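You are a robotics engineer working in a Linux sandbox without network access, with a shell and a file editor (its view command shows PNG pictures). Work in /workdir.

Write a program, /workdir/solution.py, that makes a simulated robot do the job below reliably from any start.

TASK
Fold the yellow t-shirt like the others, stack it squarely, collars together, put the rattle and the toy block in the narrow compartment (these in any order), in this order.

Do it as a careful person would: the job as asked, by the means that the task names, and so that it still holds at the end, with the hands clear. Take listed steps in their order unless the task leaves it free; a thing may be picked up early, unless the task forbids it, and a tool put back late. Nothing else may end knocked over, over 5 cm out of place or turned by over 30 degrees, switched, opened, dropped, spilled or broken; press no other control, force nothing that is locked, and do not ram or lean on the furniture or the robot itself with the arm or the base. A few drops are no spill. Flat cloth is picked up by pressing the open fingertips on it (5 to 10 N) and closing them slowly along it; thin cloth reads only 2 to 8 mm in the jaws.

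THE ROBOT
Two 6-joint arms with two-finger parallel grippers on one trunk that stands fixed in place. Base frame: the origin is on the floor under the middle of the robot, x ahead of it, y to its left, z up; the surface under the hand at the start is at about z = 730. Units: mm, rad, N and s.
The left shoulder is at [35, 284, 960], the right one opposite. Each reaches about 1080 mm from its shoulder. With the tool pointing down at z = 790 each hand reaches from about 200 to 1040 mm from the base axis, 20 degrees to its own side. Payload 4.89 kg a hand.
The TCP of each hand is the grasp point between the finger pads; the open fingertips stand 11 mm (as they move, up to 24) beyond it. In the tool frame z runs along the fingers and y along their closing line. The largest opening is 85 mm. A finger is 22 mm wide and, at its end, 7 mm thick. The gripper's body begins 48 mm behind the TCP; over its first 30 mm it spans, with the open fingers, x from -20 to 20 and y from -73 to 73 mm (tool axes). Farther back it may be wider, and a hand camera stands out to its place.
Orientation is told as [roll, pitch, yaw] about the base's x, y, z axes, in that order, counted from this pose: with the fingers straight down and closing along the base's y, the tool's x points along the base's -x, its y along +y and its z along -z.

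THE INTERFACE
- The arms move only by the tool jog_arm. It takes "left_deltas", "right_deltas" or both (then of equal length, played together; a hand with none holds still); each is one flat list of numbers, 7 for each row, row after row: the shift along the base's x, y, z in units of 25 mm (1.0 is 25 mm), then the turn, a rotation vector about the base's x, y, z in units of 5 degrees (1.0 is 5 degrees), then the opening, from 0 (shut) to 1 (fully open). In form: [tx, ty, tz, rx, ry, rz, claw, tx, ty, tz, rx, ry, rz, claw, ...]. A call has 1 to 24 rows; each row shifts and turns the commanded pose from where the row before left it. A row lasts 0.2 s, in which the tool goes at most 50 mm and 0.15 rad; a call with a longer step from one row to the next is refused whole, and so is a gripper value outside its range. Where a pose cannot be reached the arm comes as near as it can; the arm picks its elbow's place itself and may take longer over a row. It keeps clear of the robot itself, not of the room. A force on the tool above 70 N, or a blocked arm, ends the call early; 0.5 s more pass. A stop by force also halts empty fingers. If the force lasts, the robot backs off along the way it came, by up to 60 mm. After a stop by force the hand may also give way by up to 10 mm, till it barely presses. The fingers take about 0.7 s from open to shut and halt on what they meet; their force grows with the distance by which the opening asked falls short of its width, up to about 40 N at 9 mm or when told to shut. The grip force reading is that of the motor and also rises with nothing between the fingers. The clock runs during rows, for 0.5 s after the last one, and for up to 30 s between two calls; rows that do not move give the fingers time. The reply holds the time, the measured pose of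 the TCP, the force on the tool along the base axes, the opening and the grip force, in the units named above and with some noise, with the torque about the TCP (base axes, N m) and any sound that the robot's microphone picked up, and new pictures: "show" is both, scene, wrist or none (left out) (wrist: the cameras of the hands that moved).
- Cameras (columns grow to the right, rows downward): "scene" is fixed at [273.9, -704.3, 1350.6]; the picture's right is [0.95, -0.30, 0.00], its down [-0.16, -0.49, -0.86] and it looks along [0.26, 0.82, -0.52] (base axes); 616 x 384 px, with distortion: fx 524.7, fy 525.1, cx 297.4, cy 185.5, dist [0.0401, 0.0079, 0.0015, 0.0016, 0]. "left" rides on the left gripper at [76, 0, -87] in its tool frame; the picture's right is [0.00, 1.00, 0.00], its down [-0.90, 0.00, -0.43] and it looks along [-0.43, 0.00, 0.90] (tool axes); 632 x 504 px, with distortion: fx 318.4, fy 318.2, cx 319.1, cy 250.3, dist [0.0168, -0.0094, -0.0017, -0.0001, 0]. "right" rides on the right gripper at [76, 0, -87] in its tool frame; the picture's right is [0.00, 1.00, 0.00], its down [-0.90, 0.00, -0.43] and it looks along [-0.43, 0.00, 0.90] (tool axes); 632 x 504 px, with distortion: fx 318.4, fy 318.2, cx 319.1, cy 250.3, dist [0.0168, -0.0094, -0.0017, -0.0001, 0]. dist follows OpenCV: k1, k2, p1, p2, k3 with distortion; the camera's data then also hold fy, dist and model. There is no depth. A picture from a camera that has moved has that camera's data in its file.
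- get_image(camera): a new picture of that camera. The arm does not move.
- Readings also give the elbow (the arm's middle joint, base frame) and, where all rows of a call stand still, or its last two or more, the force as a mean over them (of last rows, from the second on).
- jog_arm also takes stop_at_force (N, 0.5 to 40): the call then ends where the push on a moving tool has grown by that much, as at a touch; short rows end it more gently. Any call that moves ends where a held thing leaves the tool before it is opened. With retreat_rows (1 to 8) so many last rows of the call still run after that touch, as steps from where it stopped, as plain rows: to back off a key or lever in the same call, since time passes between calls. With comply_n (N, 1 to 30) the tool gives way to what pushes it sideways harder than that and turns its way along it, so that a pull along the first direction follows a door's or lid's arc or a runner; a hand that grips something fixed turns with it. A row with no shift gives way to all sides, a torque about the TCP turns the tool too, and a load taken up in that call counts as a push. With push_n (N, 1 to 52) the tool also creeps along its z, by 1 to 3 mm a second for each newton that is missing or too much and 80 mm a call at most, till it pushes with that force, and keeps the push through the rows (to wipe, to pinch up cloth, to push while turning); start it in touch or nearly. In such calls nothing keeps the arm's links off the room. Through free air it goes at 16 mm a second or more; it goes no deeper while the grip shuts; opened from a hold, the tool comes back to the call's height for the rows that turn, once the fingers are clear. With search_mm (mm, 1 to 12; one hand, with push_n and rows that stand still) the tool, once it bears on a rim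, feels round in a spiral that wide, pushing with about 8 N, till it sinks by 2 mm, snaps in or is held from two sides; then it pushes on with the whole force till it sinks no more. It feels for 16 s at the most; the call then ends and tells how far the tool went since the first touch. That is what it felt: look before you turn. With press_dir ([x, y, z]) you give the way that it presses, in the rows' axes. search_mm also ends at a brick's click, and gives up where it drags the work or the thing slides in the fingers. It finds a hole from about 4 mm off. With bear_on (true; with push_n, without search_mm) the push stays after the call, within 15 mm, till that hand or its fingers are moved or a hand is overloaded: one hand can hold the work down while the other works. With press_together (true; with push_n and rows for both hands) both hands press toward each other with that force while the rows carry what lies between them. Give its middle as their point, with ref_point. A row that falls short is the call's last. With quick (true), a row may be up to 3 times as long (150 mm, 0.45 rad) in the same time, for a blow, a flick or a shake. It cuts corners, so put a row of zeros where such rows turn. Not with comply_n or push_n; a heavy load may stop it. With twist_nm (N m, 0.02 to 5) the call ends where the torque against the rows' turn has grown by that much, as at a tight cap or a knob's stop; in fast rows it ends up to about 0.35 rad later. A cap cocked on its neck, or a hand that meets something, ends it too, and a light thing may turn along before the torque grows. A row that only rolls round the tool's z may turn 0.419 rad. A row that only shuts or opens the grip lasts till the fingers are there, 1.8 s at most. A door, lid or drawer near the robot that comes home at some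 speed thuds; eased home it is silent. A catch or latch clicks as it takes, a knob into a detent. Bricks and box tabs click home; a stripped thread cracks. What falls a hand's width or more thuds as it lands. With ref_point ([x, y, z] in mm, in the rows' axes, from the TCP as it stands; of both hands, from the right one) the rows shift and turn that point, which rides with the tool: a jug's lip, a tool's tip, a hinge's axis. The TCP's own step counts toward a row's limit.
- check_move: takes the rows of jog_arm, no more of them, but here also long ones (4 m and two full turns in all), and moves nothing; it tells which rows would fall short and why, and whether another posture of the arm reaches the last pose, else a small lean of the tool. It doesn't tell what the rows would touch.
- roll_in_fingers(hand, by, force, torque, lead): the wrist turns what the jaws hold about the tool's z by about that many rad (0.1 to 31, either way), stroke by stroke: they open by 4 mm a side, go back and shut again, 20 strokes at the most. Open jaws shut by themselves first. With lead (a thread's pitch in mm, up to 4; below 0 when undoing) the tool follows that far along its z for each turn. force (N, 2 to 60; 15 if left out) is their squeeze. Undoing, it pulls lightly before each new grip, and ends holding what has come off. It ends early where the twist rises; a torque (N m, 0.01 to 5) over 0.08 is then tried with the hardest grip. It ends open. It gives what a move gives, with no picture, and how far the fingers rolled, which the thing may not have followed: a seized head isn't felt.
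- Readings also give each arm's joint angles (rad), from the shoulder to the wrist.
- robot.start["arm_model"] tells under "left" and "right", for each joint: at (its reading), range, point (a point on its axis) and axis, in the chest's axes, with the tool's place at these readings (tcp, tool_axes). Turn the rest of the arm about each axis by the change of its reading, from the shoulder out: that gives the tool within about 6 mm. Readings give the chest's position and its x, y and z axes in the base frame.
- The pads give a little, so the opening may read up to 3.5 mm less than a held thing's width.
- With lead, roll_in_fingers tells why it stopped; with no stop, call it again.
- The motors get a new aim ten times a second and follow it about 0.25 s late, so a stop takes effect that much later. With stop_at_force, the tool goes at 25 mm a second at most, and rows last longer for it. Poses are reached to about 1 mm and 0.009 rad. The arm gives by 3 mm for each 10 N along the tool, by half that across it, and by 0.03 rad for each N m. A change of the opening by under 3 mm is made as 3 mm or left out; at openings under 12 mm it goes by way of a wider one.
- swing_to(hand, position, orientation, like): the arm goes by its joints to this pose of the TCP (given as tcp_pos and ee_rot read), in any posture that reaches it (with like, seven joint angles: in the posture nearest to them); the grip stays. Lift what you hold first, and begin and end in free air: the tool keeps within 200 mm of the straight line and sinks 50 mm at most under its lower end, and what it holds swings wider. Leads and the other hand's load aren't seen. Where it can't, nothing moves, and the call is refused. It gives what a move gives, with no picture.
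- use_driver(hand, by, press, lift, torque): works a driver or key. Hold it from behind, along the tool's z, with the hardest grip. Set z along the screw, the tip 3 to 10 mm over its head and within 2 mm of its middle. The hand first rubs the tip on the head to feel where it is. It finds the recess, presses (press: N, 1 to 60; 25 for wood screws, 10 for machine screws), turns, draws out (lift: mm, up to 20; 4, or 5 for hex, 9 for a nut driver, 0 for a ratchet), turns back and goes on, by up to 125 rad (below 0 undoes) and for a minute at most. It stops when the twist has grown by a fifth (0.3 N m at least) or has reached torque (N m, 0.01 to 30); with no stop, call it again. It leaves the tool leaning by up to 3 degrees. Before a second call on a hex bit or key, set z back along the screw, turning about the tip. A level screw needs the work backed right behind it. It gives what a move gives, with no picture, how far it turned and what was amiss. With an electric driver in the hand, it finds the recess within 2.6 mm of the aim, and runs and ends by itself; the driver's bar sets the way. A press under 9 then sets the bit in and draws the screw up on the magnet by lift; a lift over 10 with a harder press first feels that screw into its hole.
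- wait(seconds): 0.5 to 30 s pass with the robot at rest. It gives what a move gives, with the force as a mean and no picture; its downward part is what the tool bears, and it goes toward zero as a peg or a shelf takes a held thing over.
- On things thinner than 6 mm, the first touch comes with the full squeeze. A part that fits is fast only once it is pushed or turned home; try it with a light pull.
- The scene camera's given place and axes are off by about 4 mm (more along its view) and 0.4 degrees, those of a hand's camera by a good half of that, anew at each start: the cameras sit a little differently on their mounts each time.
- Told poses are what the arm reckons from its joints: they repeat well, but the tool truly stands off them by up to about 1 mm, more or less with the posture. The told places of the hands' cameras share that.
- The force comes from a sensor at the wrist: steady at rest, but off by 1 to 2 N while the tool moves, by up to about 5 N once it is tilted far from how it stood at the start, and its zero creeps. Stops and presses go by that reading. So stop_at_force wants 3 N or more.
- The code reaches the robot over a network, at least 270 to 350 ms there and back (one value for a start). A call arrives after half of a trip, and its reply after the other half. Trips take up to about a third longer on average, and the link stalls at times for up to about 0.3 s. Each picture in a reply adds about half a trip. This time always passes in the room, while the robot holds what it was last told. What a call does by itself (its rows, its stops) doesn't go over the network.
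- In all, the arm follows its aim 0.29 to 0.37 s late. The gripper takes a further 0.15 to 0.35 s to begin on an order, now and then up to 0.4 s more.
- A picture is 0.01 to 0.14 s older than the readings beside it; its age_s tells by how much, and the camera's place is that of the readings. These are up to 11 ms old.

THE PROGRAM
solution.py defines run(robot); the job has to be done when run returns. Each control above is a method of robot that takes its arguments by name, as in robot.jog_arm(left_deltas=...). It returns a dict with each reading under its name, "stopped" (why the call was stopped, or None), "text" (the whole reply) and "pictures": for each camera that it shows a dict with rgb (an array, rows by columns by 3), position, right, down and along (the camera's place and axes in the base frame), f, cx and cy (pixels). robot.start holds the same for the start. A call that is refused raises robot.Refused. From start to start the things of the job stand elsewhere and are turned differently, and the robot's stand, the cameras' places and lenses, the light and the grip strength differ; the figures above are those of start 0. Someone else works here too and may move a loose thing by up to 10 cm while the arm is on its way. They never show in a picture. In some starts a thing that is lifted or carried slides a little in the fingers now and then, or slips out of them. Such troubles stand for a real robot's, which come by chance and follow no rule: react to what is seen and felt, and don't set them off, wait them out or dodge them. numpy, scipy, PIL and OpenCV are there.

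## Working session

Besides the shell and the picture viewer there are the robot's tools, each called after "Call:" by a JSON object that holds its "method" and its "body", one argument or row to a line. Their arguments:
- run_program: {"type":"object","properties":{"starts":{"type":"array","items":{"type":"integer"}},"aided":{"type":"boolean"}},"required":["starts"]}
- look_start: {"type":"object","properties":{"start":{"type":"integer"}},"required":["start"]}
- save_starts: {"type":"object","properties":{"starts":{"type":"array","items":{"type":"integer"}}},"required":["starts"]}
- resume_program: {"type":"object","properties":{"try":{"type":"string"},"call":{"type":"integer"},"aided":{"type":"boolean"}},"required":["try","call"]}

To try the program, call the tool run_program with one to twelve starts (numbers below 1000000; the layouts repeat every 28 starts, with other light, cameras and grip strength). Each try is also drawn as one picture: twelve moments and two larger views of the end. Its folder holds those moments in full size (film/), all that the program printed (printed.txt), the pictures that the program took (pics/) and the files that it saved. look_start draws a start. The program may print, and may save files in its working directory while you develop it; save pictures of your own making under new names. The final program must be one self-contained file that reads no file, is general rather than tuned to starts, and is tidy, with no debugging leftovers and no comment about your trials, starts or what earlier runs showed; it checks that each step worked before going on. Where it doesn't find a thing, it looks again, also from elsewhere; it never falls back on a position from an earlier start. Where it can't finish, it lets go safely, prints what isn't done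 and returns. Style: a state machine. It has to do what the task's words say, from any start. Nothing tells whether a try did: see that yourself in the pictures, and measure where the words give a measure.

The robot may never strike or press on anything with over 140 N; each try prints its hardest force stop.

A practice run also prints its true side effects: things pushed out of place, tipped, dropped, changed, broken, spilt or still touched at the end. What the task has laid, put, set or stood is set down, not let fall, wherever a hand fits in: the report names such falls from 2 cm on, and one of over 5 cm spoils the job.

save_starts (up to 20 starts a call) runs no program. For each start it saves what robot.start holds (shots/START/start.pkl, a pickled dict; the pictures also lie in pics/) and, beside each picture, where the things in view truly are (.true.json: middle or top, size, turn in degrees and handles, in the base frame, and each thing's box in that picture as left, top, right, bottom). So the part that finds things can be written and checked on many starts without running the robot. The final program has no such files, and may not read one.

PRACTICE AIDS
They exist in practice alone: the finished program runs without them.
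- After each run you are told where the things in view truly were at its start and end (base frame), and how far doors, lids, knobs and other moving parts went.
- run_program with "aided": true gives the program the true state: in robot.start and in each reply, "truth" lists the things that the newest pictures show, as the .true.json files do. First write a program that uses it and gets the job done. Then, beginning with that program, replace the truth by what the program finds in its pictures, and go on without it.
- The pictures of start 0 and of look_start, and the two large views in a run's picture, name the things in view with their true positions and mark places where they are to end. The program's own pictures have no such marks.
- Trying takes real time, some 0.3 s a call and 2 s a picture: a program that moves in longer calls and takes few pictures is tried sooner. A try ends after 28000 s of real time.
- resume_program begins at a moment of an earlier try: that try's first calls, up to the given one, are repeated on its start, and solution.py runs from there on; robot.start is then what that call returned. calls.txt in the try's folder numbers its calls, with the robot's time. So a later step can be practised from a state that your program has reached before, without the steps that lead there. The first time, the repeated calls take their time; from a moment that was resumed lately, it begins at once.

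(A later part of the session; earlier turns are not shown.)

Call:
{"method": "run_program", "body": {
  "starts": [336,338,344,345,347,348,350,351,360,337,339,342],
  "aided": true
}}

```text
start 336: the program ran to its end; ended at 228 s after 79 calls; force stops 0; side effects: gift tray was pushed out of place; picture: runs/029_start336/film.png
truly, at the start (base frame, mm): baby t-shirt middle [420.0, -149.0, 753.0], its own corners (two of the hem, then the upper outer ends) [[459.0, -86.0, 765.0], [486.0, -235.0, 732.0], [328.0, -180.0, 731.0], [439.0, -70.0, 757.0]], the middle of its top edge [454.0, -76.0, 732.0], 25% lying open; rattle middle [728.0, 197.0, 748.0], turned 7.0 degrees; narrow compartment top [717.0, -87.0, 735.0], turned -98.0 degrees; toy block middle [597.0, 210.0, 750.0], turned 83.0 degrees; folded baby t-shirt middle [696.0, -247.0, 765.0], turned -97.0 degrees; folded baby t-shirt middle [693.0, -250.0, 745.0], turned -100.0 degrees; gift tray middle [701.0, -196.0, 743.0], turned -98.0 degrees; napkin middle [413.0, 498.0, 748.0], its own corners [[438.0, 519.0, 731.0], [476.0, 453.0, 769.0], [411.0, 461.0, 781.0], [396.0, 587.0, 731.0]], 15% lying open; square plate middle [650.0, 490.0, 738.0], turned -90.0 degrees
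truly, at the end (base frame, mm): baby t-shirt middle [477.0, -6.0, 737.0], its own corners (two of the hem, then the upper outer ends) [[652.0, 27.0, 746.0], [646.0, -40.0, 747.0], [402.0, 19.0, 747.0], [399.0, -47.0, 749.0]], the middle of its top edge [320.0, -1.0, 732.0], 53% lying open; rattle middle [728.0, 197.0, 748.0], turned 7.0 degrees; narrow compartment top [823.0, -89.0, 735.0], turned -91.0 degrees; toy block middle [597.0, 210.0, 750.0], turned 83.0 degrees; tealight holder middle [370.0, 750.0, 741.0], turned -90.0 degrees; walnut block middle [485.0, 708.0, 745.0], turned -90.0 degrees; napkin middle [413.0, 498.0, 748.0], its own corners [[438.0, 519.0, 731.0], [476.0, 453.0, 769.0], [411.0, 461.0, 781.0], [396.0, 587.0, 731.0]], 15% lying open; billy button flower middle [589.0, 673.0, 769.0], turned -90.0 degrees; pink spray rose middle [645.0, 703.0, 801.0], turned -90.0 degrees; boxwood sprig middle [643.0, 641.0, 798.0], turned -90.0 degrees; stem vase middle [590.0, 738.0, 770.0], turned -90.0 degrees; table number middle [645.0, 768.0, 788.0], turned -90.0 degrees; stem rack middle [615.0, 708.0, 745.0], turned -90.0 degrees
!! FOLD_HALF the shirt isn't where it was laid

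start 338: the program ran to its end; ended at 340 s after 118 calls; force stops 0; side effects: none; picture: runs/029_start338/film.png
truly, at the start (base frame, mm): baby t-shirt middle [414.0, -218.0, 753.0], its own corners (two of the hem, then the upper outer ends) [[456.0, -157.0, 765.0], [474.0, -308.0, 732.0], [320.0, -242.0, 731.0], [437.0, -139.0, 757.0]], the middle of its top edge [452.0, -147.0, 732.0], 25% lying open; rattle middle [708.0, 53.0, 748.0], turned 21.0 degrees; narrow compartment top [714.0, -190.0, 735.0], turned -97.0 degrees; toy block middle [902.0, 223.0, 750.0], turned 135.0 degrees; folded baby t-shirt middle [696.0, -351.0, 765.0], turned -96.0 degrees; folded baby t-shirt middle [693.0, -353.0, 745.0], turned -99.0 degrees; gift tray middle [700.0, -299.0, 743.0], turned -97.0 degrees; square plate middle [650.0, 490.0, 738.0], turned -90.0 degrees; napkin middle [413.0, 498.0, 748.0], its own corners [[439.0, 519.0, 731.0], [476.0, 453.0, 769.0], [411.0, 461.0, 781.0], [396.0, 587.0, 731.0]], 15% lying open
truly, at the end (base frame, mm): baby t-shirt middle [679.0, -356.0, 790.0], its own corners (two of the hem, then the upper outer ends) [[748.0, -345.0, 794.0], [763.0, -423.0, 792.0], [703.0, -316.0, 801.0], [687.0, -398.0, 785.0]], the middle of its top edge [762.0, -383.0, 787.0], 26% lying open; rattle middle [759.0, 68.0, 748.0], turned 22.0 degrees; narrow compartment top [714.0, -190.0, 735.0], turned -97.0 degrees; toy block middle [902.0, 223.0, 750.0], turned 135.0 degrees; tealight holder middle [370.0, 750.0, 741.0], turned -90.0 degrees; walnut block middle [485.0, 708.0, 745.0], turned -90.0 degrees; napkin middle [413.0, 498.0, 748.0], its own corners [[439.0, 519.0, 731.0], [476.0, 453.0, 769.0], [411.0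, 461.0, 781.0], [396.0, 587.0, 731.0]], 15% lying open; billy button flower middle [590.0, 673.0, 769.0], turned -90.0 degrees; pink spray rose middle [645.0, 703.0, 801.0], turned -90.0 degrees; boxwood sprig middle [643.0, 640.0, 798.0], turned -90.0 degrees; stem vase middle [590.0, 738.0, 770.0], turned -90.0 degrees; folded baby t-shirt middle [696.0, -351.0, 765.0], turned -96.0 degrees; table number middle [645.0, 768.0, 788.0], turned -90.0 degrees; folded baby t-shirt middle [693.0, -353.0, 745.0], turned -99.0 degrees; stem rack middle [615.0, 708.0, 745.0], turned -90.0 degrees; gift tray middle [700.0, -299.0, 743.0], turned -97.0 degrees

start 344: the program ran to its end; ended at 127 s after 42 calls; force stops 0; side effects: gift tray was pushed out of place; picture: runs/029_start344/film.png
truly, at the start (base frame, mm): baby t-shirt middle [479.0, -191.0, 753.0], its own corners (two of the hem, then the upper outer ends) [[522.0, -131.0, 765.0], [538.0, -282.0, 732.0], [384.0, -214.0, 731.0], [503.0, -113.0, 757.0]], the middle of its top edge [518.0, -120.0, 732.0], 25% lying open; rattle middle [785.0, 45.0, 748.0], turned -22.0 degrees; narrow compartment top [766.0, -117.0, 735.0], turned -101.0 degrees; toy block middle [695.0, 125.0, 750.0], turned 6.0 degrees; folded baby t-shirt middle [738.0, -276.0, 765.0], turned -100.0 degrees; folded baby t-shirt middle [734.0, -280.0, 745.0], turned -102.0 degrees; gift tray middle [745.0, -225.0, 743.0], turned -101.0 degrees
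truly, at the end (base frame, mm): baby t-shirt middle [489.0, -69.0, 736.0], its own corners (two of the hem, then the upper outer ends) [[455.0, -119.0, 732.0], [645.0, -210.0, 732.0], [370.0, -223.0, 736.0], [504.0, 145.0, 741.0]], the middle of its top edge [365.0, -8.0, 732.0], 74% lying open; rattle middle [785.0, 45.0, 748.0], turned -22.0 degrees; narrow compartment top [864.0, -118.0, 735.0], turned -91.0 degrees; toy block middle [695.0, 125.0, 750.0], turned 6.0 degrees; tealight holder middle [420.0, 700.0, 741.0], turned -90.0 degrees; walnut block middle [535.0, 658.0, 745.0], turned -90.0 degrees; napkin middle [463.0, 448.0, 748.0], its own corners [[489.0, 469.0, 731.0], [526.0, 403.0, 769.0], [461.0, 411.0, 781.0], [446.0, 537.0, 731.0]], 15% lying open; billy button flower middle [640.0, 623.0, 769.0], turned -90.0 degrees; stem vase middle [640.0, 688.0, 770.0], turned -90.0 degrees; pink spray rose middle [695.0, 653.0, 801.0], turned -90.0 degrees; boxwood sprig middle [693.0, 590.0, 798.0], turned -90.0 degrees

start 345: the program ran to its end; ended at 368 s after 126 calls; force stops 0; side effects: none; picture: runs/029_start345/film.png
truly, at the start (base frame, mm): baby t-shirt middle [379.0, -274.0, 753.0], its own corners (two of the hem, then the upper outer ends) [[420.0, -213.0, 765.0], [441.0, -363.0, 732.0], [285.0, -301.0, 731.0], [400.0, -196.0, 757.0]], the middle of its top edge [415.0, -203.0, 732.0], 25% lying open; rattle middle [829.0, -79.0, 748.0], turned -35.0 degrees; narrow compartment top [667.0, -213.0, 735.0], turned -93.0 degrees; toy block middle [607.0, 67.0, 750.0], turned 112.0 degrees; folded baby t-shirt middle [662.0, -374.0, 765.0], turned -92.0 degrees; folded baby t-shirt middle [658.0, -374.0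, 745.0], turned -94.0 degrees; gift tray middle [662.0, -323.0, 743.0], turned -93.0 degrees; square plate middle [600.0, 440.0, 738.0], turned -90.0 degrees
truly, at the end (base frame, mm): baby t-shirt middle [661.0, -375.0, 790.0], its own corners (two of the hem, then the upper outer ends) [[731.0, -353.0, 780.0], [741.0, -412.0, 782.0], [680.0, -320.0, 798.0], [695.0, -417.0, 789.0]], the middle of its top edge [742.0, -377.0, 778.0], 25% lying open; rattle middle [829.0, -79.0, 748.0], turned -35.0 degrees; narrow compartment top [669.0, -212.0, 735.0], turned -91.0 degrees; toy block middle [607.0, 67.0, 750.0], turned 112.0 degrees; tealight holder middle [320.0, 700.0, 741.0], turned -90.0 degrees; walnut block middle [435.0, 658.0, 745.0], turned -90.0 degrees; pink spray rose middle [595.0, 653.0, 801.0], turned -90.0 degrees; billy button flower middle [539.0, 623.0, 769.0], turned -90.0 degrees; stem vase middle [540.0, 688.0, 770.0], turned -90.0 degrees; boxwood sprig middle [593.0, 591.0, 798.0], turned -90.0 degrees; table number middle [595.0, 718.0, 788.0], turned -90.0 degrees; folded baby t-shirt middle [668.0, -373.0, 765.0], turned -90.0 degrees; napkin middle [363.0, 448.0, 748.0], its own corners [[388.0, 469.0, 731.0], [426.0, 403.0, 769.0], [361.0, 411.0, 781.0], [346.0, 537.0, 731.0]], 15% lying open; stem rack middle [565.0, 658.0, 745.0], turned -90.0 degrees; folded baby t-shirt middle [664.0, -372.0, 745.0], turned -93.0 degrees; gift tray middle [666.0, -322.0, 743.0], turned -91.0 degrees

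start 347: the program ran to its end; ended at 98 s after 39 calls; force stops 0; side effects: none; picture: runs/029_start347/film.png
truly, at the start (base frame, mm): baby t-shirt middle [368.0, -73.0, 753.0], its own corners (two of the hem, then the upper outer ends) [[423.0, -24.0, 765.0], [405.0, -175.0, 732.0], [270.0, -74.0, 731.0], [409.0, -2.0, 757.0]], the middle of its top edge [422.0, -13.0, 732.0], 25% lying open; rattle middle [755.0, 85.0, 748.0], turned 11.0 degrees; narrow compartment top [660.0, -75.0, 735.0], turned -84.0 degrees; toy block middle [822.0, 150.0, 750.0], turned -177.0 degrees; folded baby t-shirt middle [678.0, -235.0, 765.0], turned -83.0 degrees; folded baby t-shirt middle [676.0, -229.0, 745.0], turned -86.0 degrees; gift tray middle [671.0, -185.0, 743.0], turned -84.0 degrees; square plate middle [600.0, 540.0, 738.0], turned -90.0 degrees
truly, at the end (base frame, mm): baby t-shirt middle [505.0, 172.0, 737.0], its own corners (two of the hem, then the upper outer ends) [[454.0, 124.0, 732.0], [627.0, 28.0, 736.0], [430.0, 7.0, 737.0], [496.0, 390.0, 741.0]], the middle of its top edge [390.0, 216.0, 734.0], 65% lying open; rattle middle [755.0, 85.0, 748.0], turned 11.0 degrees; narrow compartment top [660.0, -75.0, 735.0], turned -84.0 degrees; toy block middle [822.0, 150.0, 750.0], turned -177.0 degrees; gift tray middle [671.0, -185.0, 743.0], turned -84.0 degrees; folded baby t-shirt middle [678.0, -235.0, 765.0], turned -83.0 degrees; folded baby t-shirt middle [676.0, -229.0, 745.0], turned -86.0 degrees

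start 348: the program ran to its end; ended at 354 s after 120 calls; force stops 0; side effects: none; picture: runs/029_start348/film.png
truly, at the start (base frame, mm): baby t-shirt middle [471.0, -170.0, 753.0], its own corners (two of the hem, then the upper outer ends) [[530.0, -126.0, 765.0], [501.0, -274.0, 732.0], [374.0, -165.0, 731.0], [517.0, -103.0, 757.0]], the middle of its top edge [529.0, -114.0, 732.0], 25% lying open; rattle middle [848.0, 109.0, 748.0], turned -1.0 degrees; narrow compartment top [703.0, -49.0, 735.0], turned -82.0 degrees; toy block middle [719.0, 156.0, 750.0], turned -99.0 degrees; folded baby t-shirt middle [728.0, -208.0, 765.0], turned -81.0 degrees; folded baby t-shirt middle [726.0, -200.0, 745.0], turned -83.0 degrees; gift tray middle [718.0, -157.0, 743.0], turned -82.0 degrees; square plate middle [700.0, 540.0, 738.0], turned -90.0 degrees; napkin middle [463.0, 548.0, 748.0], its own corners [[489.0, 569.0, 731.0], [526.0, 503.0, 769.0], [461.0, 511.0, 781.0], [446.0, 637.0, 731.0]], 15% lying open
truly, at the end (base frame, mm): baby t-shirt middle [713.0, -197.0, 789.0], its own corners (two of the hem, then the upper outer ends) [[770.0, -114.0, 790.0], [773.0, -221.0, 780.0], [745.0, -153.0, 786.0], [715.0, -299.0, 771.0]], the middle of its top edge [815.0, -154.0, 784.0], 29% lying open; rattle middle [848.0, 109.0, 748.0], turned -1.0 degrees; narrow compartment top [703.0, -49.0, 735.0], turned -82.0 degrees; toy block middle [796.0, 233.0, 750.0], turned -100.0 degrees; tealight holder middle [420.0, 800.0, 741.0], turned -90.0 degrees; napkin middle [463.0, 548.0, 748.0], its own corners [[489.0, 569.0, 731.0], [526.0, 503.0, 769.0], [461.0, 511.0, 781.0], [446.0, 637.0, 731.0]], 15% lying open; walnut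 block middle [535.0, 758.0, 745.0], turned -90.0 degrees; billy button flower middle [640.0, 723.0, 769.0], turned -90.0 degrees; boxwood sprig middle [693.0, 690.0, 798.0], turned -90.0 degrees; pink spray rose middle [695.0, 753.0, 801.0], turned -90.0 degrees; stem vase middle [640.0, 788.0, 770.0], turned -90.0 degrees

start 350: the program ran to its end; ended at 401 s after 131 calls; force stops 0; side effects: none; picture: runs/029_start350/film.png
truly, at the start (base frame, mm): baby t-shirt middle [364.0, -167.0, 753.0], its own corners (two of the hem, then the upper outer ends) [[417.0, -115.0, 765.0], [407.0, -267.0, 732.0], [267.0, -175.0, 731.0], [401.0, -95.0, 757.0]], the middle of its top edge [414.0, -104.0, 732.0], 25% lying open; rattle middle [714.0, 125.0, 748.0], turned 14.0 degrees; narrow compartment top [621.0, -44.0, 735.0], turned -79.0 degrees; toy block middle [658.0, 235.0, 750.0], turned 20.0 degrees; folded baby t-shirt middle [653.0, -202.0, 765.0], turned -78.0 degrees; folded baby t-shirt middle [650.0, -194.0, 745.0], turned -81.0 degrees; gift tray middle [641.0, -152.0, 743.0], turned -79.0 degrees; square plate middle [600.0, 540.0, 738.0], turned -90.0 degrees
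truly, at the end (base frame, mm): baby t-shirt middle [640.0, -201.0, 793.0], its own corners (two of the hem, then the upper outer ends) [[675.0, -136.0, 777.0], [712.0, -225.0, 792.0], [654.0, -164.0, 811.0], [668.0, -197.0, 792.0]], the middle of its top edge [728.0, -190.0, 777.0], 26% lying open; rattle middle [714.0, 125.0, 748.0], turned 14.0 degrees; narrow compartment top [622.0, -45.0, 735.0], turned -78.0 degrees; toy block middle [658.0, 235.0, 750.0], turned 20.0 degrees; folded baby t-shirt middle [657.0, -202.0, 765.0], turned -77.0 degrees; folded baby t-shirt middle [654.0, -194.0, 745.0], turned -80.0 degrees

start 351: the program ran to its end; ended at 293 s after 100 calls; force stops 2, the hardest at 70 N; side effects: gift tray was pushed out of place; picture: runs/029_start351/film.png
truly, at the start (base frame, mm): baby t-shirt middle [402.0, -219.0, 753.0], its own corners (two of the hem, then the upper outer ends) [[456.0, -168.0, 765.0], [443.0, -319.0, 732.0], [305.0, -223.0, 731.0], [441.0, -147.0, 757.0]], the middle of its top edge [454.0, -157.0, 732.0], 25% lying open; rattle middle [671.0, 202.0, 748.0], turned -47.0 degrees; narrow compartment top [655.0, -78.0, 735.0], turned -87.0 degrees; toy block middle [712.0, 76.0, 750.0], turned 113.0 degrees; folded baby t-shirt middle [666.0, -239.0, 765.0], turned -86.0 degrees; folded baby t-shirt middle [664.0, -234.0, 745.0], turned -88.0 degrees; gift tray middle [660.0, -188.0, 743.0], turned -87.0 degrees; square plate middle [650.0, 490.0, 738.0], turned -90.0 degrees
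truly, at the end (base frame, mm): baby t-shirt middle [506.0, -111.0, 739.0], its own corners (two of the hem, then the upper outer ends) [[676.0, -97.0, 745.0], [670.0, -153.0, 742.0], [437.0, -67.0, 752.0], [435.0, -202.0, 738.0]], the middle of its top edge [351.0, -64.0, 732.0], 44% lying open; rattle middle [671.0, 202.0, 748.0], turned -47.0 degrees; narrow compartment top [814.0, -77.0, 735.0], turned -90.0 degrees; toy block middle [712.0, 76.0, 750.0], turned 113.0 degrees; napkin middle [413.0, 498.0, 748.0], its own corners [[439.0, 519.0, 731.0], [476.0, 453.0, 769.0], [411.0, 461.0, 781.0], [396.0, 587.0, 731.0]], 15% lying open; folded baby t-shirt middle [814.0, -238.0, 765.0], turned -90.0 degrees; gift tray middle [813.0, -187.0, 743.0], turned -90.0 degrees; folded baby t-shirt middle [811.0, -236.0, 745.0], turned -92.0 degrees
!! FOLD_HALF a move was stopped: stopped in row 3 (right hand): the force on the tool passed 
!! FOLD_HALF a move was stopped: stopped in row 3 (left hand): the force on the tool passed i
!! FOLD_HALF a hand fell short of its aim
!! FOLD_HALF a hand fell short of its aim

start 360: the program ran to its end; ended at 318 s after 112 calls; force stops 0; side effects: none; picture: runs/029_start360/film.png
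truly, at the start (base frame, mm): baby t-shirt middle [405.0, -134.0, 753.0], its own corners (two of the hem, then the upper outer ends) [[458.0, -83.0, 765.0], [448.0, -234.0, 732.0], [308.0, -141.0, 731.0], [442.0, -62.0, 757.0]], the middle of its top edge [456.0, -72.0, 732.0], 25% lying open; rattle middle [908.0, -42.0, 748.0], turned -11.0 degrees; narrow compartment top [659.0, -77.0, 735.0], turned -88.0 degrees; toy block middle [914.0, 67.0, 750.0], turned 15.0 degrees; folded baby t-shirt middle [666.0, -238.0, 765.0], turned -87.0 degrees; folded baby t-shirt middle [663.0, -234.0, 745.0], turned -90.0 degrees; gift tray middle [662.0, -187.0, 743.0], turned -88.0 degrees; square plate middle [650.0, 490.0, 738.0], turned -90.0 degrees; napkin middle [413.0, 498.0, 748.0], its own corners [[439.0, 519.0, 731.0], [476.0, 453.0, 769.0], [411.0, 461.0, 781.0], [396.0, 587.0, 731.0]], 15% lying open
truly, at the end (base frame, mm): baby t-shirt middle [661.0, -242.0, 789.0], its own corners (two of the hem, then the upper outer ends) [[722.0, -194.0, 780.0], [718.0, -266.0, 780.0], [678.0, -237.0, 785.0], [696.0, -284.0, 787.0]], the middle of its top edge [758.0, -236.0, 772.0], 28% lying open; rattle middle [908.0, -42.0, 748.0], turned -11.0 degrees; narrow compartment top [659.0, -77.0, 735.0], turned -88.0 degrees; toy block middle [914.0, 67.0, 750.0], turned 15.0 degrees; folded baby t-shirt middle [666.0, -238.0, 765.0], turned -87.0 degrees; folded baby t-shirt middle [663.0, -234.0, 745.0], turned -90.0 degrees

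start 337: the program ran to its end; ended at 141 s after 50 calls; force stops 0; side effects: none; picture: runs/029_start337/film.png
truly, at the start (base frame, mm): baby t-shirt middle [628.0, -180.0, 753.0], its own corners (two of the hem, then the upper outer ends) [[680.0, -128.0, 765.0], [672.0, -279.0, 732.0], [531.0, -189.0, 731.0], [664.0, -107.0, 757.0]], the middle of its top edge [678.0, -117.0, 732.0], 25% lying open; rattle middle [1045.0, 66.0, 748.0], turned -5.0 degrees; narrow compartment top [864.0, 0.0, 735.0], turned -89.0 degrees; toy block middle [849.0, 222.0, 750.0], turned 108.0 degrees; folded baby t-shirt middle [869.0, -162.0, 765.0], turned -88.0 degrees; folded baby t-shirt middle [865.0, -159.0, 745.0], turned -91.0 degrees; gift tray middle [865.0, -110.0, 743.0], turned -89.0 degrees; napkin middle [613.0, 548.0, 748.0], its own corners [[639.0, 569.0, 731.0], [676.0, 503.0, 769.0], [611.0, 511.0, 781.0], [596.0, 637.0, 731.0]], 15% lying open
truly, at the end (base frame, mm): baby t-shirt middle [628.0, -180.0, 753.0], its own corners (two of the hem, then the upper outer ends) [[680.0, -128.0, 765.0], [672.0, -279.0, 732.0], [531.0, -189.0, 731.0], [664.0, -107.0, 757.0]], the middle of its top edge [678.0, -117.0, 732.0], 25% lying open; rattle middle [1045.0, 66.0, 748.0], turned -5.0 degrees; narrow compartment top [864.0, 0.0, 735.0], turned -89.0 degrees; toy block middle [849.0, 222.0, 750.0], turned 108.0 degrees; gift tray middle [865.0, -110.0, 743.0], turned -89.0 degrees; folded baby t-shirt middle [869.0, -162.0, 765.0], turned -88.0 degrees; folded baby t-shirt middle [865.0, -159.0, 745.0], turned -91.0 degrees
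!! MAKE_ROOM the rattle doesn't keep its place
!! MAKE_ROOM the rattle doesn't keep its place

start 339: the program ran to its end; ended at 287 s after 98 calls; force stops 0; side effects: gift tray was pushed out of place; picture: runs/029_start339/film.png
truly, at the start (base frame, mm): baby t-shirt middle [574.0, -260.0, 753.0], its own corners (two of the hem, then the upper outer ends) [[626.0, -208.0, 765.0], [618.0, -360.0, 732.0], [477.0, -269.0, 731.0], [610.0, -187.0, 757.0]], the middle of its top edge [624.0, -197.0, 732.0], 25% lying open; rattle middle [896.0, 130.0, 748.0], turned -24.0 degrees; narrow compartment top [832.0, -116.0, 735.0], turned -83.0 degrees; toy block middle [733.0, 136.0, 750.0], turned -23.0 degrees; folded baby t-shirt middle [854.0, -276.0, 765.0], turned -82.0 degrees; folded baby t-shirt middle [851.0, -269.0, 745.0], turned -85.0 degrees; gift tray middle [845.0, -225.0, 743.0], turned -83.0 degrees; napkin middle [563.0, 448.0, 748.0], its own corners [[589.0, 469.0, 731.0], [626.0, 403.0, 769.0], [561.0, 411.0, 781.0], [546.0, 537.0, 731.0]], 15% lying open
truly, at the end (base frame, mm): baby t-shirt middle [635.0, -70.0, 739.0], its own corners (two of the hem, then the upper outer ends) [[814.0, -81.0, 746.0], [800.0, -100.0, 742.0], [556.0, -28.0, 745.0], [580.0, -156.0, 734.0]], the middle of its top edge [483.0, -16.0, 732.0], 43% lying open; rattle middle [896.0, 130.0, 748.0], turned -24.0 degrees; narrow compartment top [967.0, -119.0, 735.0], turned -90.0 degrees; toy block middle [733.0, 136.0, 750.0], turned -23.0 degrees; napkin middle [563.0, 448.0, 748.0], its own corners [[589.0, 469.0, 731.0], [626.0, 403.0, 769.0], [561.0, 411.0, 781.0], [546.0, 537.0, 731.0]], 15% lying open
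!! FOLD_HALF a move was stopped: stopped in row 3 (left hand): the held thing left the tool;

start 342: the program ran to its end; ended at 339 s after 118 calls; force stops 0; side effects: gift tray was pushed out of place; picture: runs/029_start342/film.png
truly, at the start (base frame, mm): baby t-shirt middle [532.0, -231.0, 753.0], its own corners (two of the hem, then the upper outer ends) [[581.0, -176.0, 765.0], [581.0, -328.0, 732.0], [435.0, -244.0, 731.0], [564.0, -156.0, 757.0]], the middle of its top edge [578.0, -165.0, 732.0], 25% lying open; rattle middle [958.0, 7.0, 748.0], turned 14.0 degrees; narrow compartment top [803.0, -183.0, 735.0], turned -93.0 degrees; toy block middle [858.0, 224.0, 750.0], turned -136.0 degrees; folded baby t-shirt middle [797.0, -345.0, 765.0], turned -92.0 degrees; folded baby t-shirt middle [794.0, -344.0, 745.0], turned -95.0 degrees; gift tray middle [797.0, -293.0, 743.0], turned -93.0 degrees; napkin middle [513.0, 498.0, 748.0], its own corners [[539.0, 519.0, 731.0], [576.0, 453.0, 769.0], [511.0, 461.0, 781.0], [496.0, 587.0, 731.0]], 15% lying open; tealight holder middle [470.0, 750.0, 741.0], turned -90.0 degrees
truly, at the end (base frame, mm): baby t-shirt middle [734.0, -220.0, 789.0], its own corners (two of the hem, then the upper outer ends) [[791.0, -186.0, 784.0], [806.0, -266.0, 781.0], [762.0, -195.0, 796.0], [759.0, -235.0, 783.0]], the middle of its top edge [824.0, -224.0, 777.0], 29% lying open; rattle middle [958.0, 7.0, 748.0], turned 14.0 degrees; narrow compartment top [744.0, -62.0, 735.0], turned -92.0 degrees; toy block middle [858.0, 224.0, 750.0], turned -136.0 degrees
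```

```bash
cd /workdir; ls; ls runs | tail -20; wc -l src/*.py; cat src/10_base.py src/20_arm.py src/30_motion.py
```

```text
__pycache__
pics
runs
shots
solution.py
src
start0
tmp
tools
028_start21
028_start22
028_start24
028_start27
028_start3
028_start5
028_start6
028_start7
029_start336
029_start337
029_start338
029_start339
029_start342
029_start344
029_start345
029_start347
029_start348
029_start350
029_start351
029_start360
   70 src/10_base.py
  241 src/20_arm.py
  146 src/30_motion.py
  284 src/40_vision.py
  110 src/50_shirt.py
  157 src/60_moves.py
  528 src/70_job.py
 1536 total
"""Folds the yellow t-shirt, stacks it on the pile and puts the two toys into the narrow compartment.

Lengths are in mm and angles in rad, in the base frame. A pose of a hand is the vector
[x, y, z, yaw, lean_x, lean_y]: the lean is the tilt of the fingers from straight down, as a
level vector that points the way they tilt.
"""
import collections
import contextlib
import enum
import itertools
import math

import cv2
import numpy as np
from scipy import ndimage, optimize
from scipy.spatial.transform import Rotation

HANDS = ("left", "right")
OTHER = {"left": "right", "right": "left"}
SIDE = {"left": 1, "right": -1}
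TABLE = 730.0
rad = math.radians


class Setback(Exception):
    """A step did not work out; the job goes on from a new look at things."""


class Missed(Setback):
    """Nothing was taken hold of, so the same step can be tried again."""


# ---------------------------------------------------------------- plane geometry

def heading(angle):
    return np.array([math.cos(angle), math.sin(angle)])


def angle_of(vector):
    return math.atan2(vector[1], vector[0])


def wrap(angle, period=2 * math.pi):
    return (angle + period / 2) % period - period / 2


def distance(a, b):
    return math.hypot(a[0] - b[0], a[1] - b[1])


class Frame:
    """A place and a direction on the table: s runs along the direction, t to its left."""

    def __init__(self, x, y, angle):
        self.origin, self.angle = np.array([x, y], float), float(angle)
        self.axes = np.array([heading(angle), heading(angle + math.pi / 2)])

    def at(self, s, t):
        return self.place([s, t])

    def place(self, points):
        return self.origin + np.asarray(points, float) @ self.axes

    def moved(self, shift, turn=0.0):
        return Frame(*(self.origin + shift), self.angle + turn)

    def local(self, points):
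        return (np.asarray(points, float) - self.origin) @ self.axes.T


# ---------------------------------------------------------------- model of the arms

SHOULDER = {"left": np.array([60.0, 420.0, 960.0]), "right": np.array([60.0, -420.0, 960.0])}
UPPER_ARM, FOREARM, WRIST_OFFSET, WRIST_LINK, HAND_LENGTH = 425.0, 392.0, 133.0, 100.0, 242.0
LINK_RADII = np.array([75, 95, 62, 85, 42, 44, 46, 48, 30, 18, 28], float)
CAMERA_OFFSET = np.array([-76.0, 0.0, 87.0])
CAMERA_TILT = rad(25.5)
TRUNK_FRONT = 175.0
LEAST_GAP = 14.0
CRUISE = 860.0
PARKED = {"left": np.array([330.0, 680.0, 1050.0, 0, 0, 0]), "right": np.array([400.0, -420.0, 1030.0, 0, 0, 0])}


def pose_at(point, z, yaw=0.0, lean=(0.0, 0.0)):
    return np.array([point[0], point[1], z, yaw, lean[0], lean[1]], float)


def raised(pose, z):
    return pose_at(pose, z, pose[3], pose[4:])


def turn_of(pose):
    """The matrix that turns the hand from pointing straight down to this pose."""
    c, s = math.cos(pose[3]), math.sin(pose[3])
    lean = cv2.Rodrigues(np.array([pose[5], -pose[4], 0.0]))[0]
    return lean @ np.array([[c, -s, 0], [s, c, 0], [0, 0, 1]])


def backed_off(pose, length):
    return np.r_[pose[:3] + length * turn_of(pose)[:, 2], pose[3:]]


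def links(hand, pose, most=811.0):
    """The arm at this pose as segments with LINK_RADII round them; None if it can't get there."""
    turn, base, side = turn_of(pose), SHOULDER[hand], SIDE[hand]
    tcp, up = pose[:3], turn[:, 2]
    wrist = tcp + HAND_LENGTH * up
    radius = distance(wrist, base)
    if radius < 200:
        return None
    azimuth = angle_of(wrist - base) + side * math.asin(WRIST_OFFSET / radius)
    c, s = math.cos(azimuth), math.sin(azimuth)
    ahead, inward = np.array([c, s, 0]), side * np.array([s, -c, 0])
    link = ahead * up[2] - np.array([0, 0, up @ ahead])
    link /= np.linalg.norm(link)
    knee = wrist - WRIST_LINK * link
    out, height = (knee - base) @ ahead, knee[2] - base[2]
    span = math.hypot(out, height)
    roll = pose[3] - azimuth
    roll += wrap(math.atan2(-link @ turn[:, 1], link @ turn[:, 0]) - roll)
    camera = tcp + turn @ CAMERA_OFFSET
    if not (170 < span < most and out > 110 and abs(roll) < rad(170) and camera[2] > TABLE + 72):
        return None
    rise = math.atan2(height, out) + math.acos((UPPER_ARM ** 2 + span ** 2 - FOREARM ** 2) / (2 * UPPER_ARM * span))
    elbow = base + UPPER_ARM * (math.cos(rise) * ahead + np.array([0, 0, math.sin(rise)]))
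    jaws = 35 * turn[:, 1]
    segments = np.array([
        [base - [0, 0, 160], base],
        [base, base + 160 * inward],
        [base + 138 * inward, elbow + 138 * inward],
        [elbow + 20 * inward, elbow + 147 * inward],
        [elbow + 7 * inward, knee - 126 * inward],
        [knee - 146 * inward, knee],
        [knee - 10 * link, wrist + 10 * link],
        [wrist + 20 * up, tcp + 125 * up],
        [tcp + 75 * up - jaws, tcp + 75 * up + jaws],
        [tcp + 50 * up, tcp - 8 * up],
        [tcp + 120 * up, camera],
    ])
    ends = segments[5:].reshape(-1, 3)
    at_trunk = (ends[:, 0] - np.repeat(LINK_RADII[5:], 2) < TRUNK_FRONT) & (ends[:, 2] < 900)
    return None if at_trunk.any() else segments


def gaps_between(first, second):
    """For each pair of links of two arms, the least distance between their surfaces."""
    shares = np.linspace(0, 1, 9)[:, None]
    points = first[:, None, 0] + shares * (first[:, None, 1] - first[:, None, 0])
    starts, runs = second[:, 0], second[:, 1] - second[:, 0]
    offsets = points[:, :, None] - starts
    along = np.clip((offsets * runs).sum(-1) / (runs * runs).sum(-1), 0, 1)
    return np.linalg.norm(offsets - along[..., None] * runs, axis=-1).min(1) - LINK_RADII[:, None] - LINK_RADII


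def crowding(first, second):
    """What it costs to have two arms so close; the hands may come closer than the long links."""
    if first is None or second is None:
        return 0.0
    gaps = gaps_between(first, second)
    return math.inf if gaps.min() < LEAST_GAP else (max(0, 50 - min(gaps[:5].min(), gaps[:, :5].min())) / 12) ** 2


def clears(arm, room, height):
    """Whether the arm passes over things of this height or keeps away from them."""
    points = arm[:, None, 0] + np.linspace(0, 1, 5)[:, None] * (arm[:, None, 1] - arm[:, None, 0])
    radii = LINK_RADII[:, None]
    return ((points[..., 2] - radii > TABLE + height) | (room(points[..., :2]) > radii + 5)).all()


def leaned_into_reach(hand, pose, most=rad(66)):
    """The pose with the least added lean, out from the shoulder or in to it, that the arm reaches."""
    radius = distance(pose, SHOULDER[hand])
    if radius > 1090:
        return None
    outward = (pose[:2] - SHOULDER[hand][:2]) / radius * (1 if radius > 500 else -1)
    for extra in np.arange(0, most + 1e-6, rad(3)):
        leaned = np.r_[pose[:4], pose[4:] + extra * outward]
        if math.hypot(*leaned[4:]) < rad(68) and links(hand, leaned) is not None:
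            return leaned
    return None


def steps_between(start, goal, pace, turn=0.13):
    change = goal - start
    return max(1, math.ceil(np.linalg.norm(change[:3]) / pace), math.ceil(np.linalg.norm(change[3:]) / turn))


def free_route(hand, start, goal, other_pose):
    """Way points from start to goal, over the things on the table and clear of the other arm."""
    other = links(OTHER[hand], other_pose, 816.9)
    first, last = (leaned_into_reach(hand, raised(pose, max(pose[2], CRUISE))) for pose in (start, goal))
    if first is None or last is None:
        return None
    middle = (first + last) / 2
    inward = pose_at(0.75 * middle[:2] + 0.25 * PARKED[hand][:2], middle[2], middle[3], middle[4:])
    home = pose_at(PARKED[hand], PARKED[hand][2], middle[3])
    ahead = pose_at(SHOULDER[hand][:2] * [1, 0.5] + [480, 0], max(middle[2], 950), middle[3])
    for detour in ([], [inward], [ahead], [home]):
        route = [start, first, *detour, last, goal]
        poses = [pose for a, b in zip(route, route[1:]) for pose in np.linspace(a, b, steps_between(a, b, 50, 0.3) + 1)[1:]]
        least = LEAST_GAP
        here = links(hand, start, 816.9)
        if here is not None and other is not None:
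            least = min(least, gaps_between(here, other).min() - 3)
        arms = (links(hand, pose, 816.0) for pose in poses)
        if all(arm is not None and (other is None or gaps_between(arm, other).min() > least) for arm in arms):
            return [b for a, b in zip(route, route[1:]) if np.abs(b - a).max() > 1e-6] or [goal]
    return None


def viewpoint(hand, point, height, yaw=0.0):
    """(tilt, pose) from which the hand's camera looks at the point, as nearly from above as it can."""
    azimuth = angle_of(np.asarray(point) - SHOULDER[hand][:2])
    for tilt in np.radians([0, 7, 14, 21, 28, 35, 42, 49]):
        for way in (yaw, (yaw + azimuth) / 2, azimuth):
            pose = pose_at(point - height * math.sin(tilt) * heading(way), TABLE + height * math.cos(tilt),
                           way, (tilt - CAMERA_TILT) * heading(way))
            pose[:3] -= turn_of(pose) @ CAMERA_OFFSET
            if links(hand, pose) is not None:
                return tilt + 0.5 * abs(way - yaw), pose
    return None


# ---------------------------------------------------------------- planning what the hands carry

Stop = collections.namedtuple("Stop", "point z turn tilt", defaults=(0.0, (0.0, 0.0)))


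class Carry:
    """What one hand is to do: grip at a point, closing along a direction, and go through stops.

    A stop's turn and tilt are counted from the grip. The closing direction may be
    off by slack. At the grip the hand leans only about its closing line, so that both fingers
    touch alike; at the stops it may lean by more_lean to reach them. fits(hand, grip) may rule
    out a grip.
    """

    def __init__(self, point, closing, stops, slack=0.0, z=TABLE + 31, most_lean=rad(32), more_lean=rad(66), fits=None):
        self.point, self.closing, self.stops, self.fits = np.asarray(point, float), closing, stops, fits
        self.slack, self.z, self.most_lean, self.more_lean = slack, z, most_lean, more_lean

    def ways(self, hand, most=24):
        """The best ways to do it, as (cost, poses); the poses are hover, grip and the stops."""
        offs = [off for off in np.radians([0, 15, -15, 30, -30, 45, -45, 55, -55, 70, -70, 90]) if abs(off) <= self.slack + 1e-6]
        leans = [lean for lean in np.radians([0, 10, -10, 20, -20, 30, -30, 40, -40, 50, -50, 57, -57, 63, -63])
                 if abs(lean) <= self.most_lean]
        azimuth = angle_of(self.point - SHOULDER[hand][:2])
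        choices = [(abs(off) / 0.4 + (lean / 0.25) ** 2 + 0.05 * abs(wrap(self.closing + off + flip - azimuth)),
                    azimuth + wrap(self.closing + off + flip - azimuth), lean)
                   for off in offs for flip in (math.pi / 2, -math.pi / 2) for lean in leans]
        found = []
        for cost, yaw, lean in sorted(choices):
            short = 8 * math.tan(lean) * heading(yaw)
            grip = pose_at(self.point - short, self.z, yaw, lean * heading(yaw))
            if links(hand, grip) is None or (self.fits and not self.fits(hand, grip)):
                continue
            hover = leaned_into_reach(hand, backed_off(grip, 95), rad(12))
            poses = None if hover is None else self.from_grip(hand, grip)
            if poses is not None:
                found.append((cost + poses[0], [hover, grip] + poses[1]))
                if len(found) == most:
                    break
        return sorted(found, key=lambda way: way[0])

    def from_grip(self, hand, grip):
        """(cost, poses) of the stops for a hand that grips in this pose, or None."""
        poses, added = [], 0.0
        for point, z, turn, tilt in (Stop(*stop) for stop in self.stops):
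            spin = Frame(0, 0, turn)
            wanted = pose_at(point + spin.place(grip[:2] - self.point), z, grip[3] + turn, spin.place(grip[4:]) + tilt)
            pose = leaned_into_reach(hand, wanted, self.more_lean)
            if pose is None:
                return None
            poses.append(pose)
            added = max(added, distance(pose[4:], wanted[4:]))
        return added / 0.4, poses


def agree(ways):
    """From each hand's ways, (cost, {hand: poses}) of the best in which the arms stay apart, or None."""
    if len(ways) == 1:
        (hand, options), = ways.items()
        return (options[0][0], {hand: options[0][1]}) if options else None
    arms = {}

    def arms_of(hand, index):
        if (hand, index) not in arms:
            arms[hand, index] = [links(hand, pose, 816.9) for pose in ways[hand][index][1]]
        return arms[hand, index]

    best = math.inf, None
    pairs = itertools.product(enumerate(ways["left"]), enumerate(ways["right"]))
    for (i, left), (j, right) in sorted(pairs, key=lambda pair: pair[0][1][0] + pair[1][1][0]):
        if left[0] + right[0] >= best[0]:
            break
        cost = left[0] + right[0] + max(map(crowding, arms_of("left", i), arms_of("right", j)))
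        if cost < best[0]:
            best = cost, {"left": left[1], "right": right[1]}
    return best if best[1] else None


def ranked_plans(alternatives):
    """The plans for those alternatives that have one, cheapest first. An alternative is a dict of hand: Carry."""
    plans = [agree({hand: carry.ways(hand) for hand, carry in carries.items()}) for carries in alternatives]
    return sorted((plan for plan in plans if plan), key=lambda plan: plan[0])


def best_plan(alternatives):
    return next(iter(ranked_plans(alternatives)), None)


# ---------------------------------------------------------------- driving the arms

class Arms:
    """Moves the hands through poses and keeps the newest readings."""

    def __init__(self, robot):
        self.robot, self.reading = robot, robot.start
        self.opening = {hand: min(1.0, self.width(hand) / 84) if self.width(hand) > 10 else 0.0 for hand in HANDS}
        self.empty_width = dict.fromkeys(HANDS, 0.4)

    def width(self, hand):
        return self.reading[f"{hand}_gripper_width"]

    def holds(self, hand):
        return self.opening[hand] == 0 and self.width(hand) > self.empty_width[hand] + 0.55

    def measure_empty_width(self):
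        self.set_jaws(HANDS, [0.0] * 3)
        self.empty_width = {hand: self.width(hand) for hand in HANDS}
        self.set_jaws(HANDS, [1.0])

    def pose(self, hand):
        turn = Rotation.from_euler("xyz", self.reading[f"{hand}_ee_rot"]).as_matrix()
        level = -turn[:2, 2]
        size = np.linalg.norm(level)
        lean = level * math.atan2(size, turn[2, 2]) / max(size, 1e-9)
        yaw = angle_of((turn_of(np.r_[0, 0, 0, 0, lean]).T @ turn)[:2, 0])
        joints = self.reading[f"{hand}_joint angles"]
        rough = SIDE[hand] * (joints[6] - joints[0])
        return np.r_[self.reading[f"{hand}_tcp_pos"], rough + wrap(yaw - rough), lean]

    def jog(self, rows, **options):
        """Plays the rows. Returns True if a touch that was asked for ended them."""
        count = len(next(iter(rows.values())))
        for first in range(0, count, 24):
            deltas = {f"{hand}_deltas": np.ravel(some[first:first + 24]).tolist() for hand, some in rows.items()}
            try:
                self.reading = self.robot.jog_arm(**deltas, **options)
            except self.robot.Refused as refusal:
                raise Setback(f"a move was refused: {refusal}") from refusal
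            if self.reading["stopped"]:
                if "stop_at_force" in options:
                    return True
                raise Setback(f"a move was stopped: {self.reading['stopped']}")
        return False

    def follow(self, paths, pace=45.0, rest=0, **options):
        """Takes the hands together through their lists of poses, at most pace mm a row."""
        here = {hand: self.pose(hand) for hand in paths}
        rows = {hand: [] for hand in paths}
        for goals in zip(*paths.values()):
            count = max(steps_between(here[hand], goal, pace) for hand, goal in zip(paths, goals))
            for hand, goal in zip(paths, goals):
                for pose in np.linspace(here[hand], goal, count + 1)[1:]:
                    turn = Rotation.from_matrix(turn_of(pose) @ turn_of(here[hand]).T).as_rotvec()
                    rows[hand].append([*(pose[:3] - here[hand][:3]) / 25, *turn / rad(5), self.opening[hand]])
                    here[hand] = pose
        for hand in paths:
            rows[hand] += [[0] * 6 + [self.opening[hand]]] * rest
        touched = self.jog(rows, **options)
        if not touched and any(np.linalg.norm(self.pose(hand)[:3] - here[hand][:3]) > 15 for hand in paths):
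            raise Setback("a hand fell short of its aim")
        return touched

    def set_jaws(self, hands, openings, **options):
        for hand in hands:
            self.opening[hand] = openings[-1]
        self.jog({hand: [[0] * 6 + [opening] for opening in openings] for hand in hands}, **options)

    def routes_to(self, goals, parked=False):
        """[(hand, way points)] in an order that works, from where the hands are or with the free ones parked."""
        for order in itertools.permutations(goals):
            here = {hand: PARKED[hand] if parked and not self.holds(hand) else self.pose(hand) for hand in HANDS}
            routes = []
            for hand in order:
                routes.append((hand, free_route(hand, here[hand], goals[hand], here[OTHER[hand]])))
                here[hand] = goals[hand]
            if all(route for _, route in routes):
                return routes
        return None

    def travel(self, goals, opening=None):
        """Brings the hands, one after the other, through free air to their goals."""
        routes = self.routes_to(goals)
        if routes is None:
            self.park([hand for hand in HANDS if not self.holds(hand)])
            routes = self.routes_to(goals)
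        if routes is None:
            raise Setback("there is no free way for a hand")
        for hand, route in routes:
            if opening is not None:
                self.opening[hand] = opening
            self.follow({hand: route})

    def park(self, hands):
        away = [hand for hand in hands if np.abs((self.pose(hand) - PARKED[hand]) * [1, 1, 1, 50, 50, 50]).max() > 10]
        for hand, route in self.routes_to({hand: PARKED[hand] for hand in away}) or []:
            self.follow({hand: route})

    def picture(self, hand):
        """A picture from the hand's camera; its fingers must be wide open."""
        if self.width(hand) < 82:
            self.set_jaws([hand], [1.0, 1.0])
        return self.robot.get_image(camera=hand)["pictures"][hand]

    def look(self, point, height=440.0, yaw=0.0, hands=HANDS):
        """A picture of the point, taken by the free hand that sees it best."""
        views = {hand: viewpoint(hand, np.asarray(point, float), height, yaw) for hand in hands if not self.holds(hand)}
        views = {hand: view for hand, view in views.items() if view}
        if not views:
            raise Setback("no camera can be brought to the place")
        hand = min(views, key=lambda hand: views[hand][0] + abs(distance(point, SHOULDER[hand]) - 550) / 2000)
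        if not self.holds(OTHER[hand]):
            self.park([OTHER[hand]])
        if self.routes_to({hand: views[hand][1]}) is None and not self.holds(OTHER[hand]):
            self.park(HANDS)
        self.travel({hand: views[hand][1]}, opening=1.0)
        return self.picture(hand)

    def pinch(self, plan, opening=0.35, force=6):
        """Presses the fingertips on the cloth at the plan's grips and closes them along it."""
        try:
            self.travel({hand: poses[0] for hand, poses in plan.items()}, opening)
            self.follow({hand: [poses[1]] for hand, poses in plan.items()}, pace=35)
        except Setback as setback:
            raise Missed(str(setback)) from setback
        self.set_jaws(plan, [opening, opening, opening / 2, 0.0], push_n=force)
        if not all(self.holds(hand) for hand in plan):
            self.let_go(HANDS if len(plan) == 2 else list(plan))
            raise Missed("the cloth was missed")

    def carry(self, paths, pace=35.0, rest=0):
        self.follow(paths, pace, rest)
        if not all(self.holds(hand) for hand in paths):
            raise Setback("what was carried has slipped from the fingers")

    def let_go(self, hands, opening=0.42):
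        """Opens the fingers and draws them up and away."""
        self.set_jaws(hands, [opening] * 3)
        above = {hand: self.pose(hand) for hand in hands}
        for hand, pose in above.items():
            higher = leaned_into_reach(hand, raised(backed_off(pose, 40), pose[2] + 70))
            above[hand] = [backed_off(pose, 70) if higher is None else higher]
        self.follow(above, pace=35)
```

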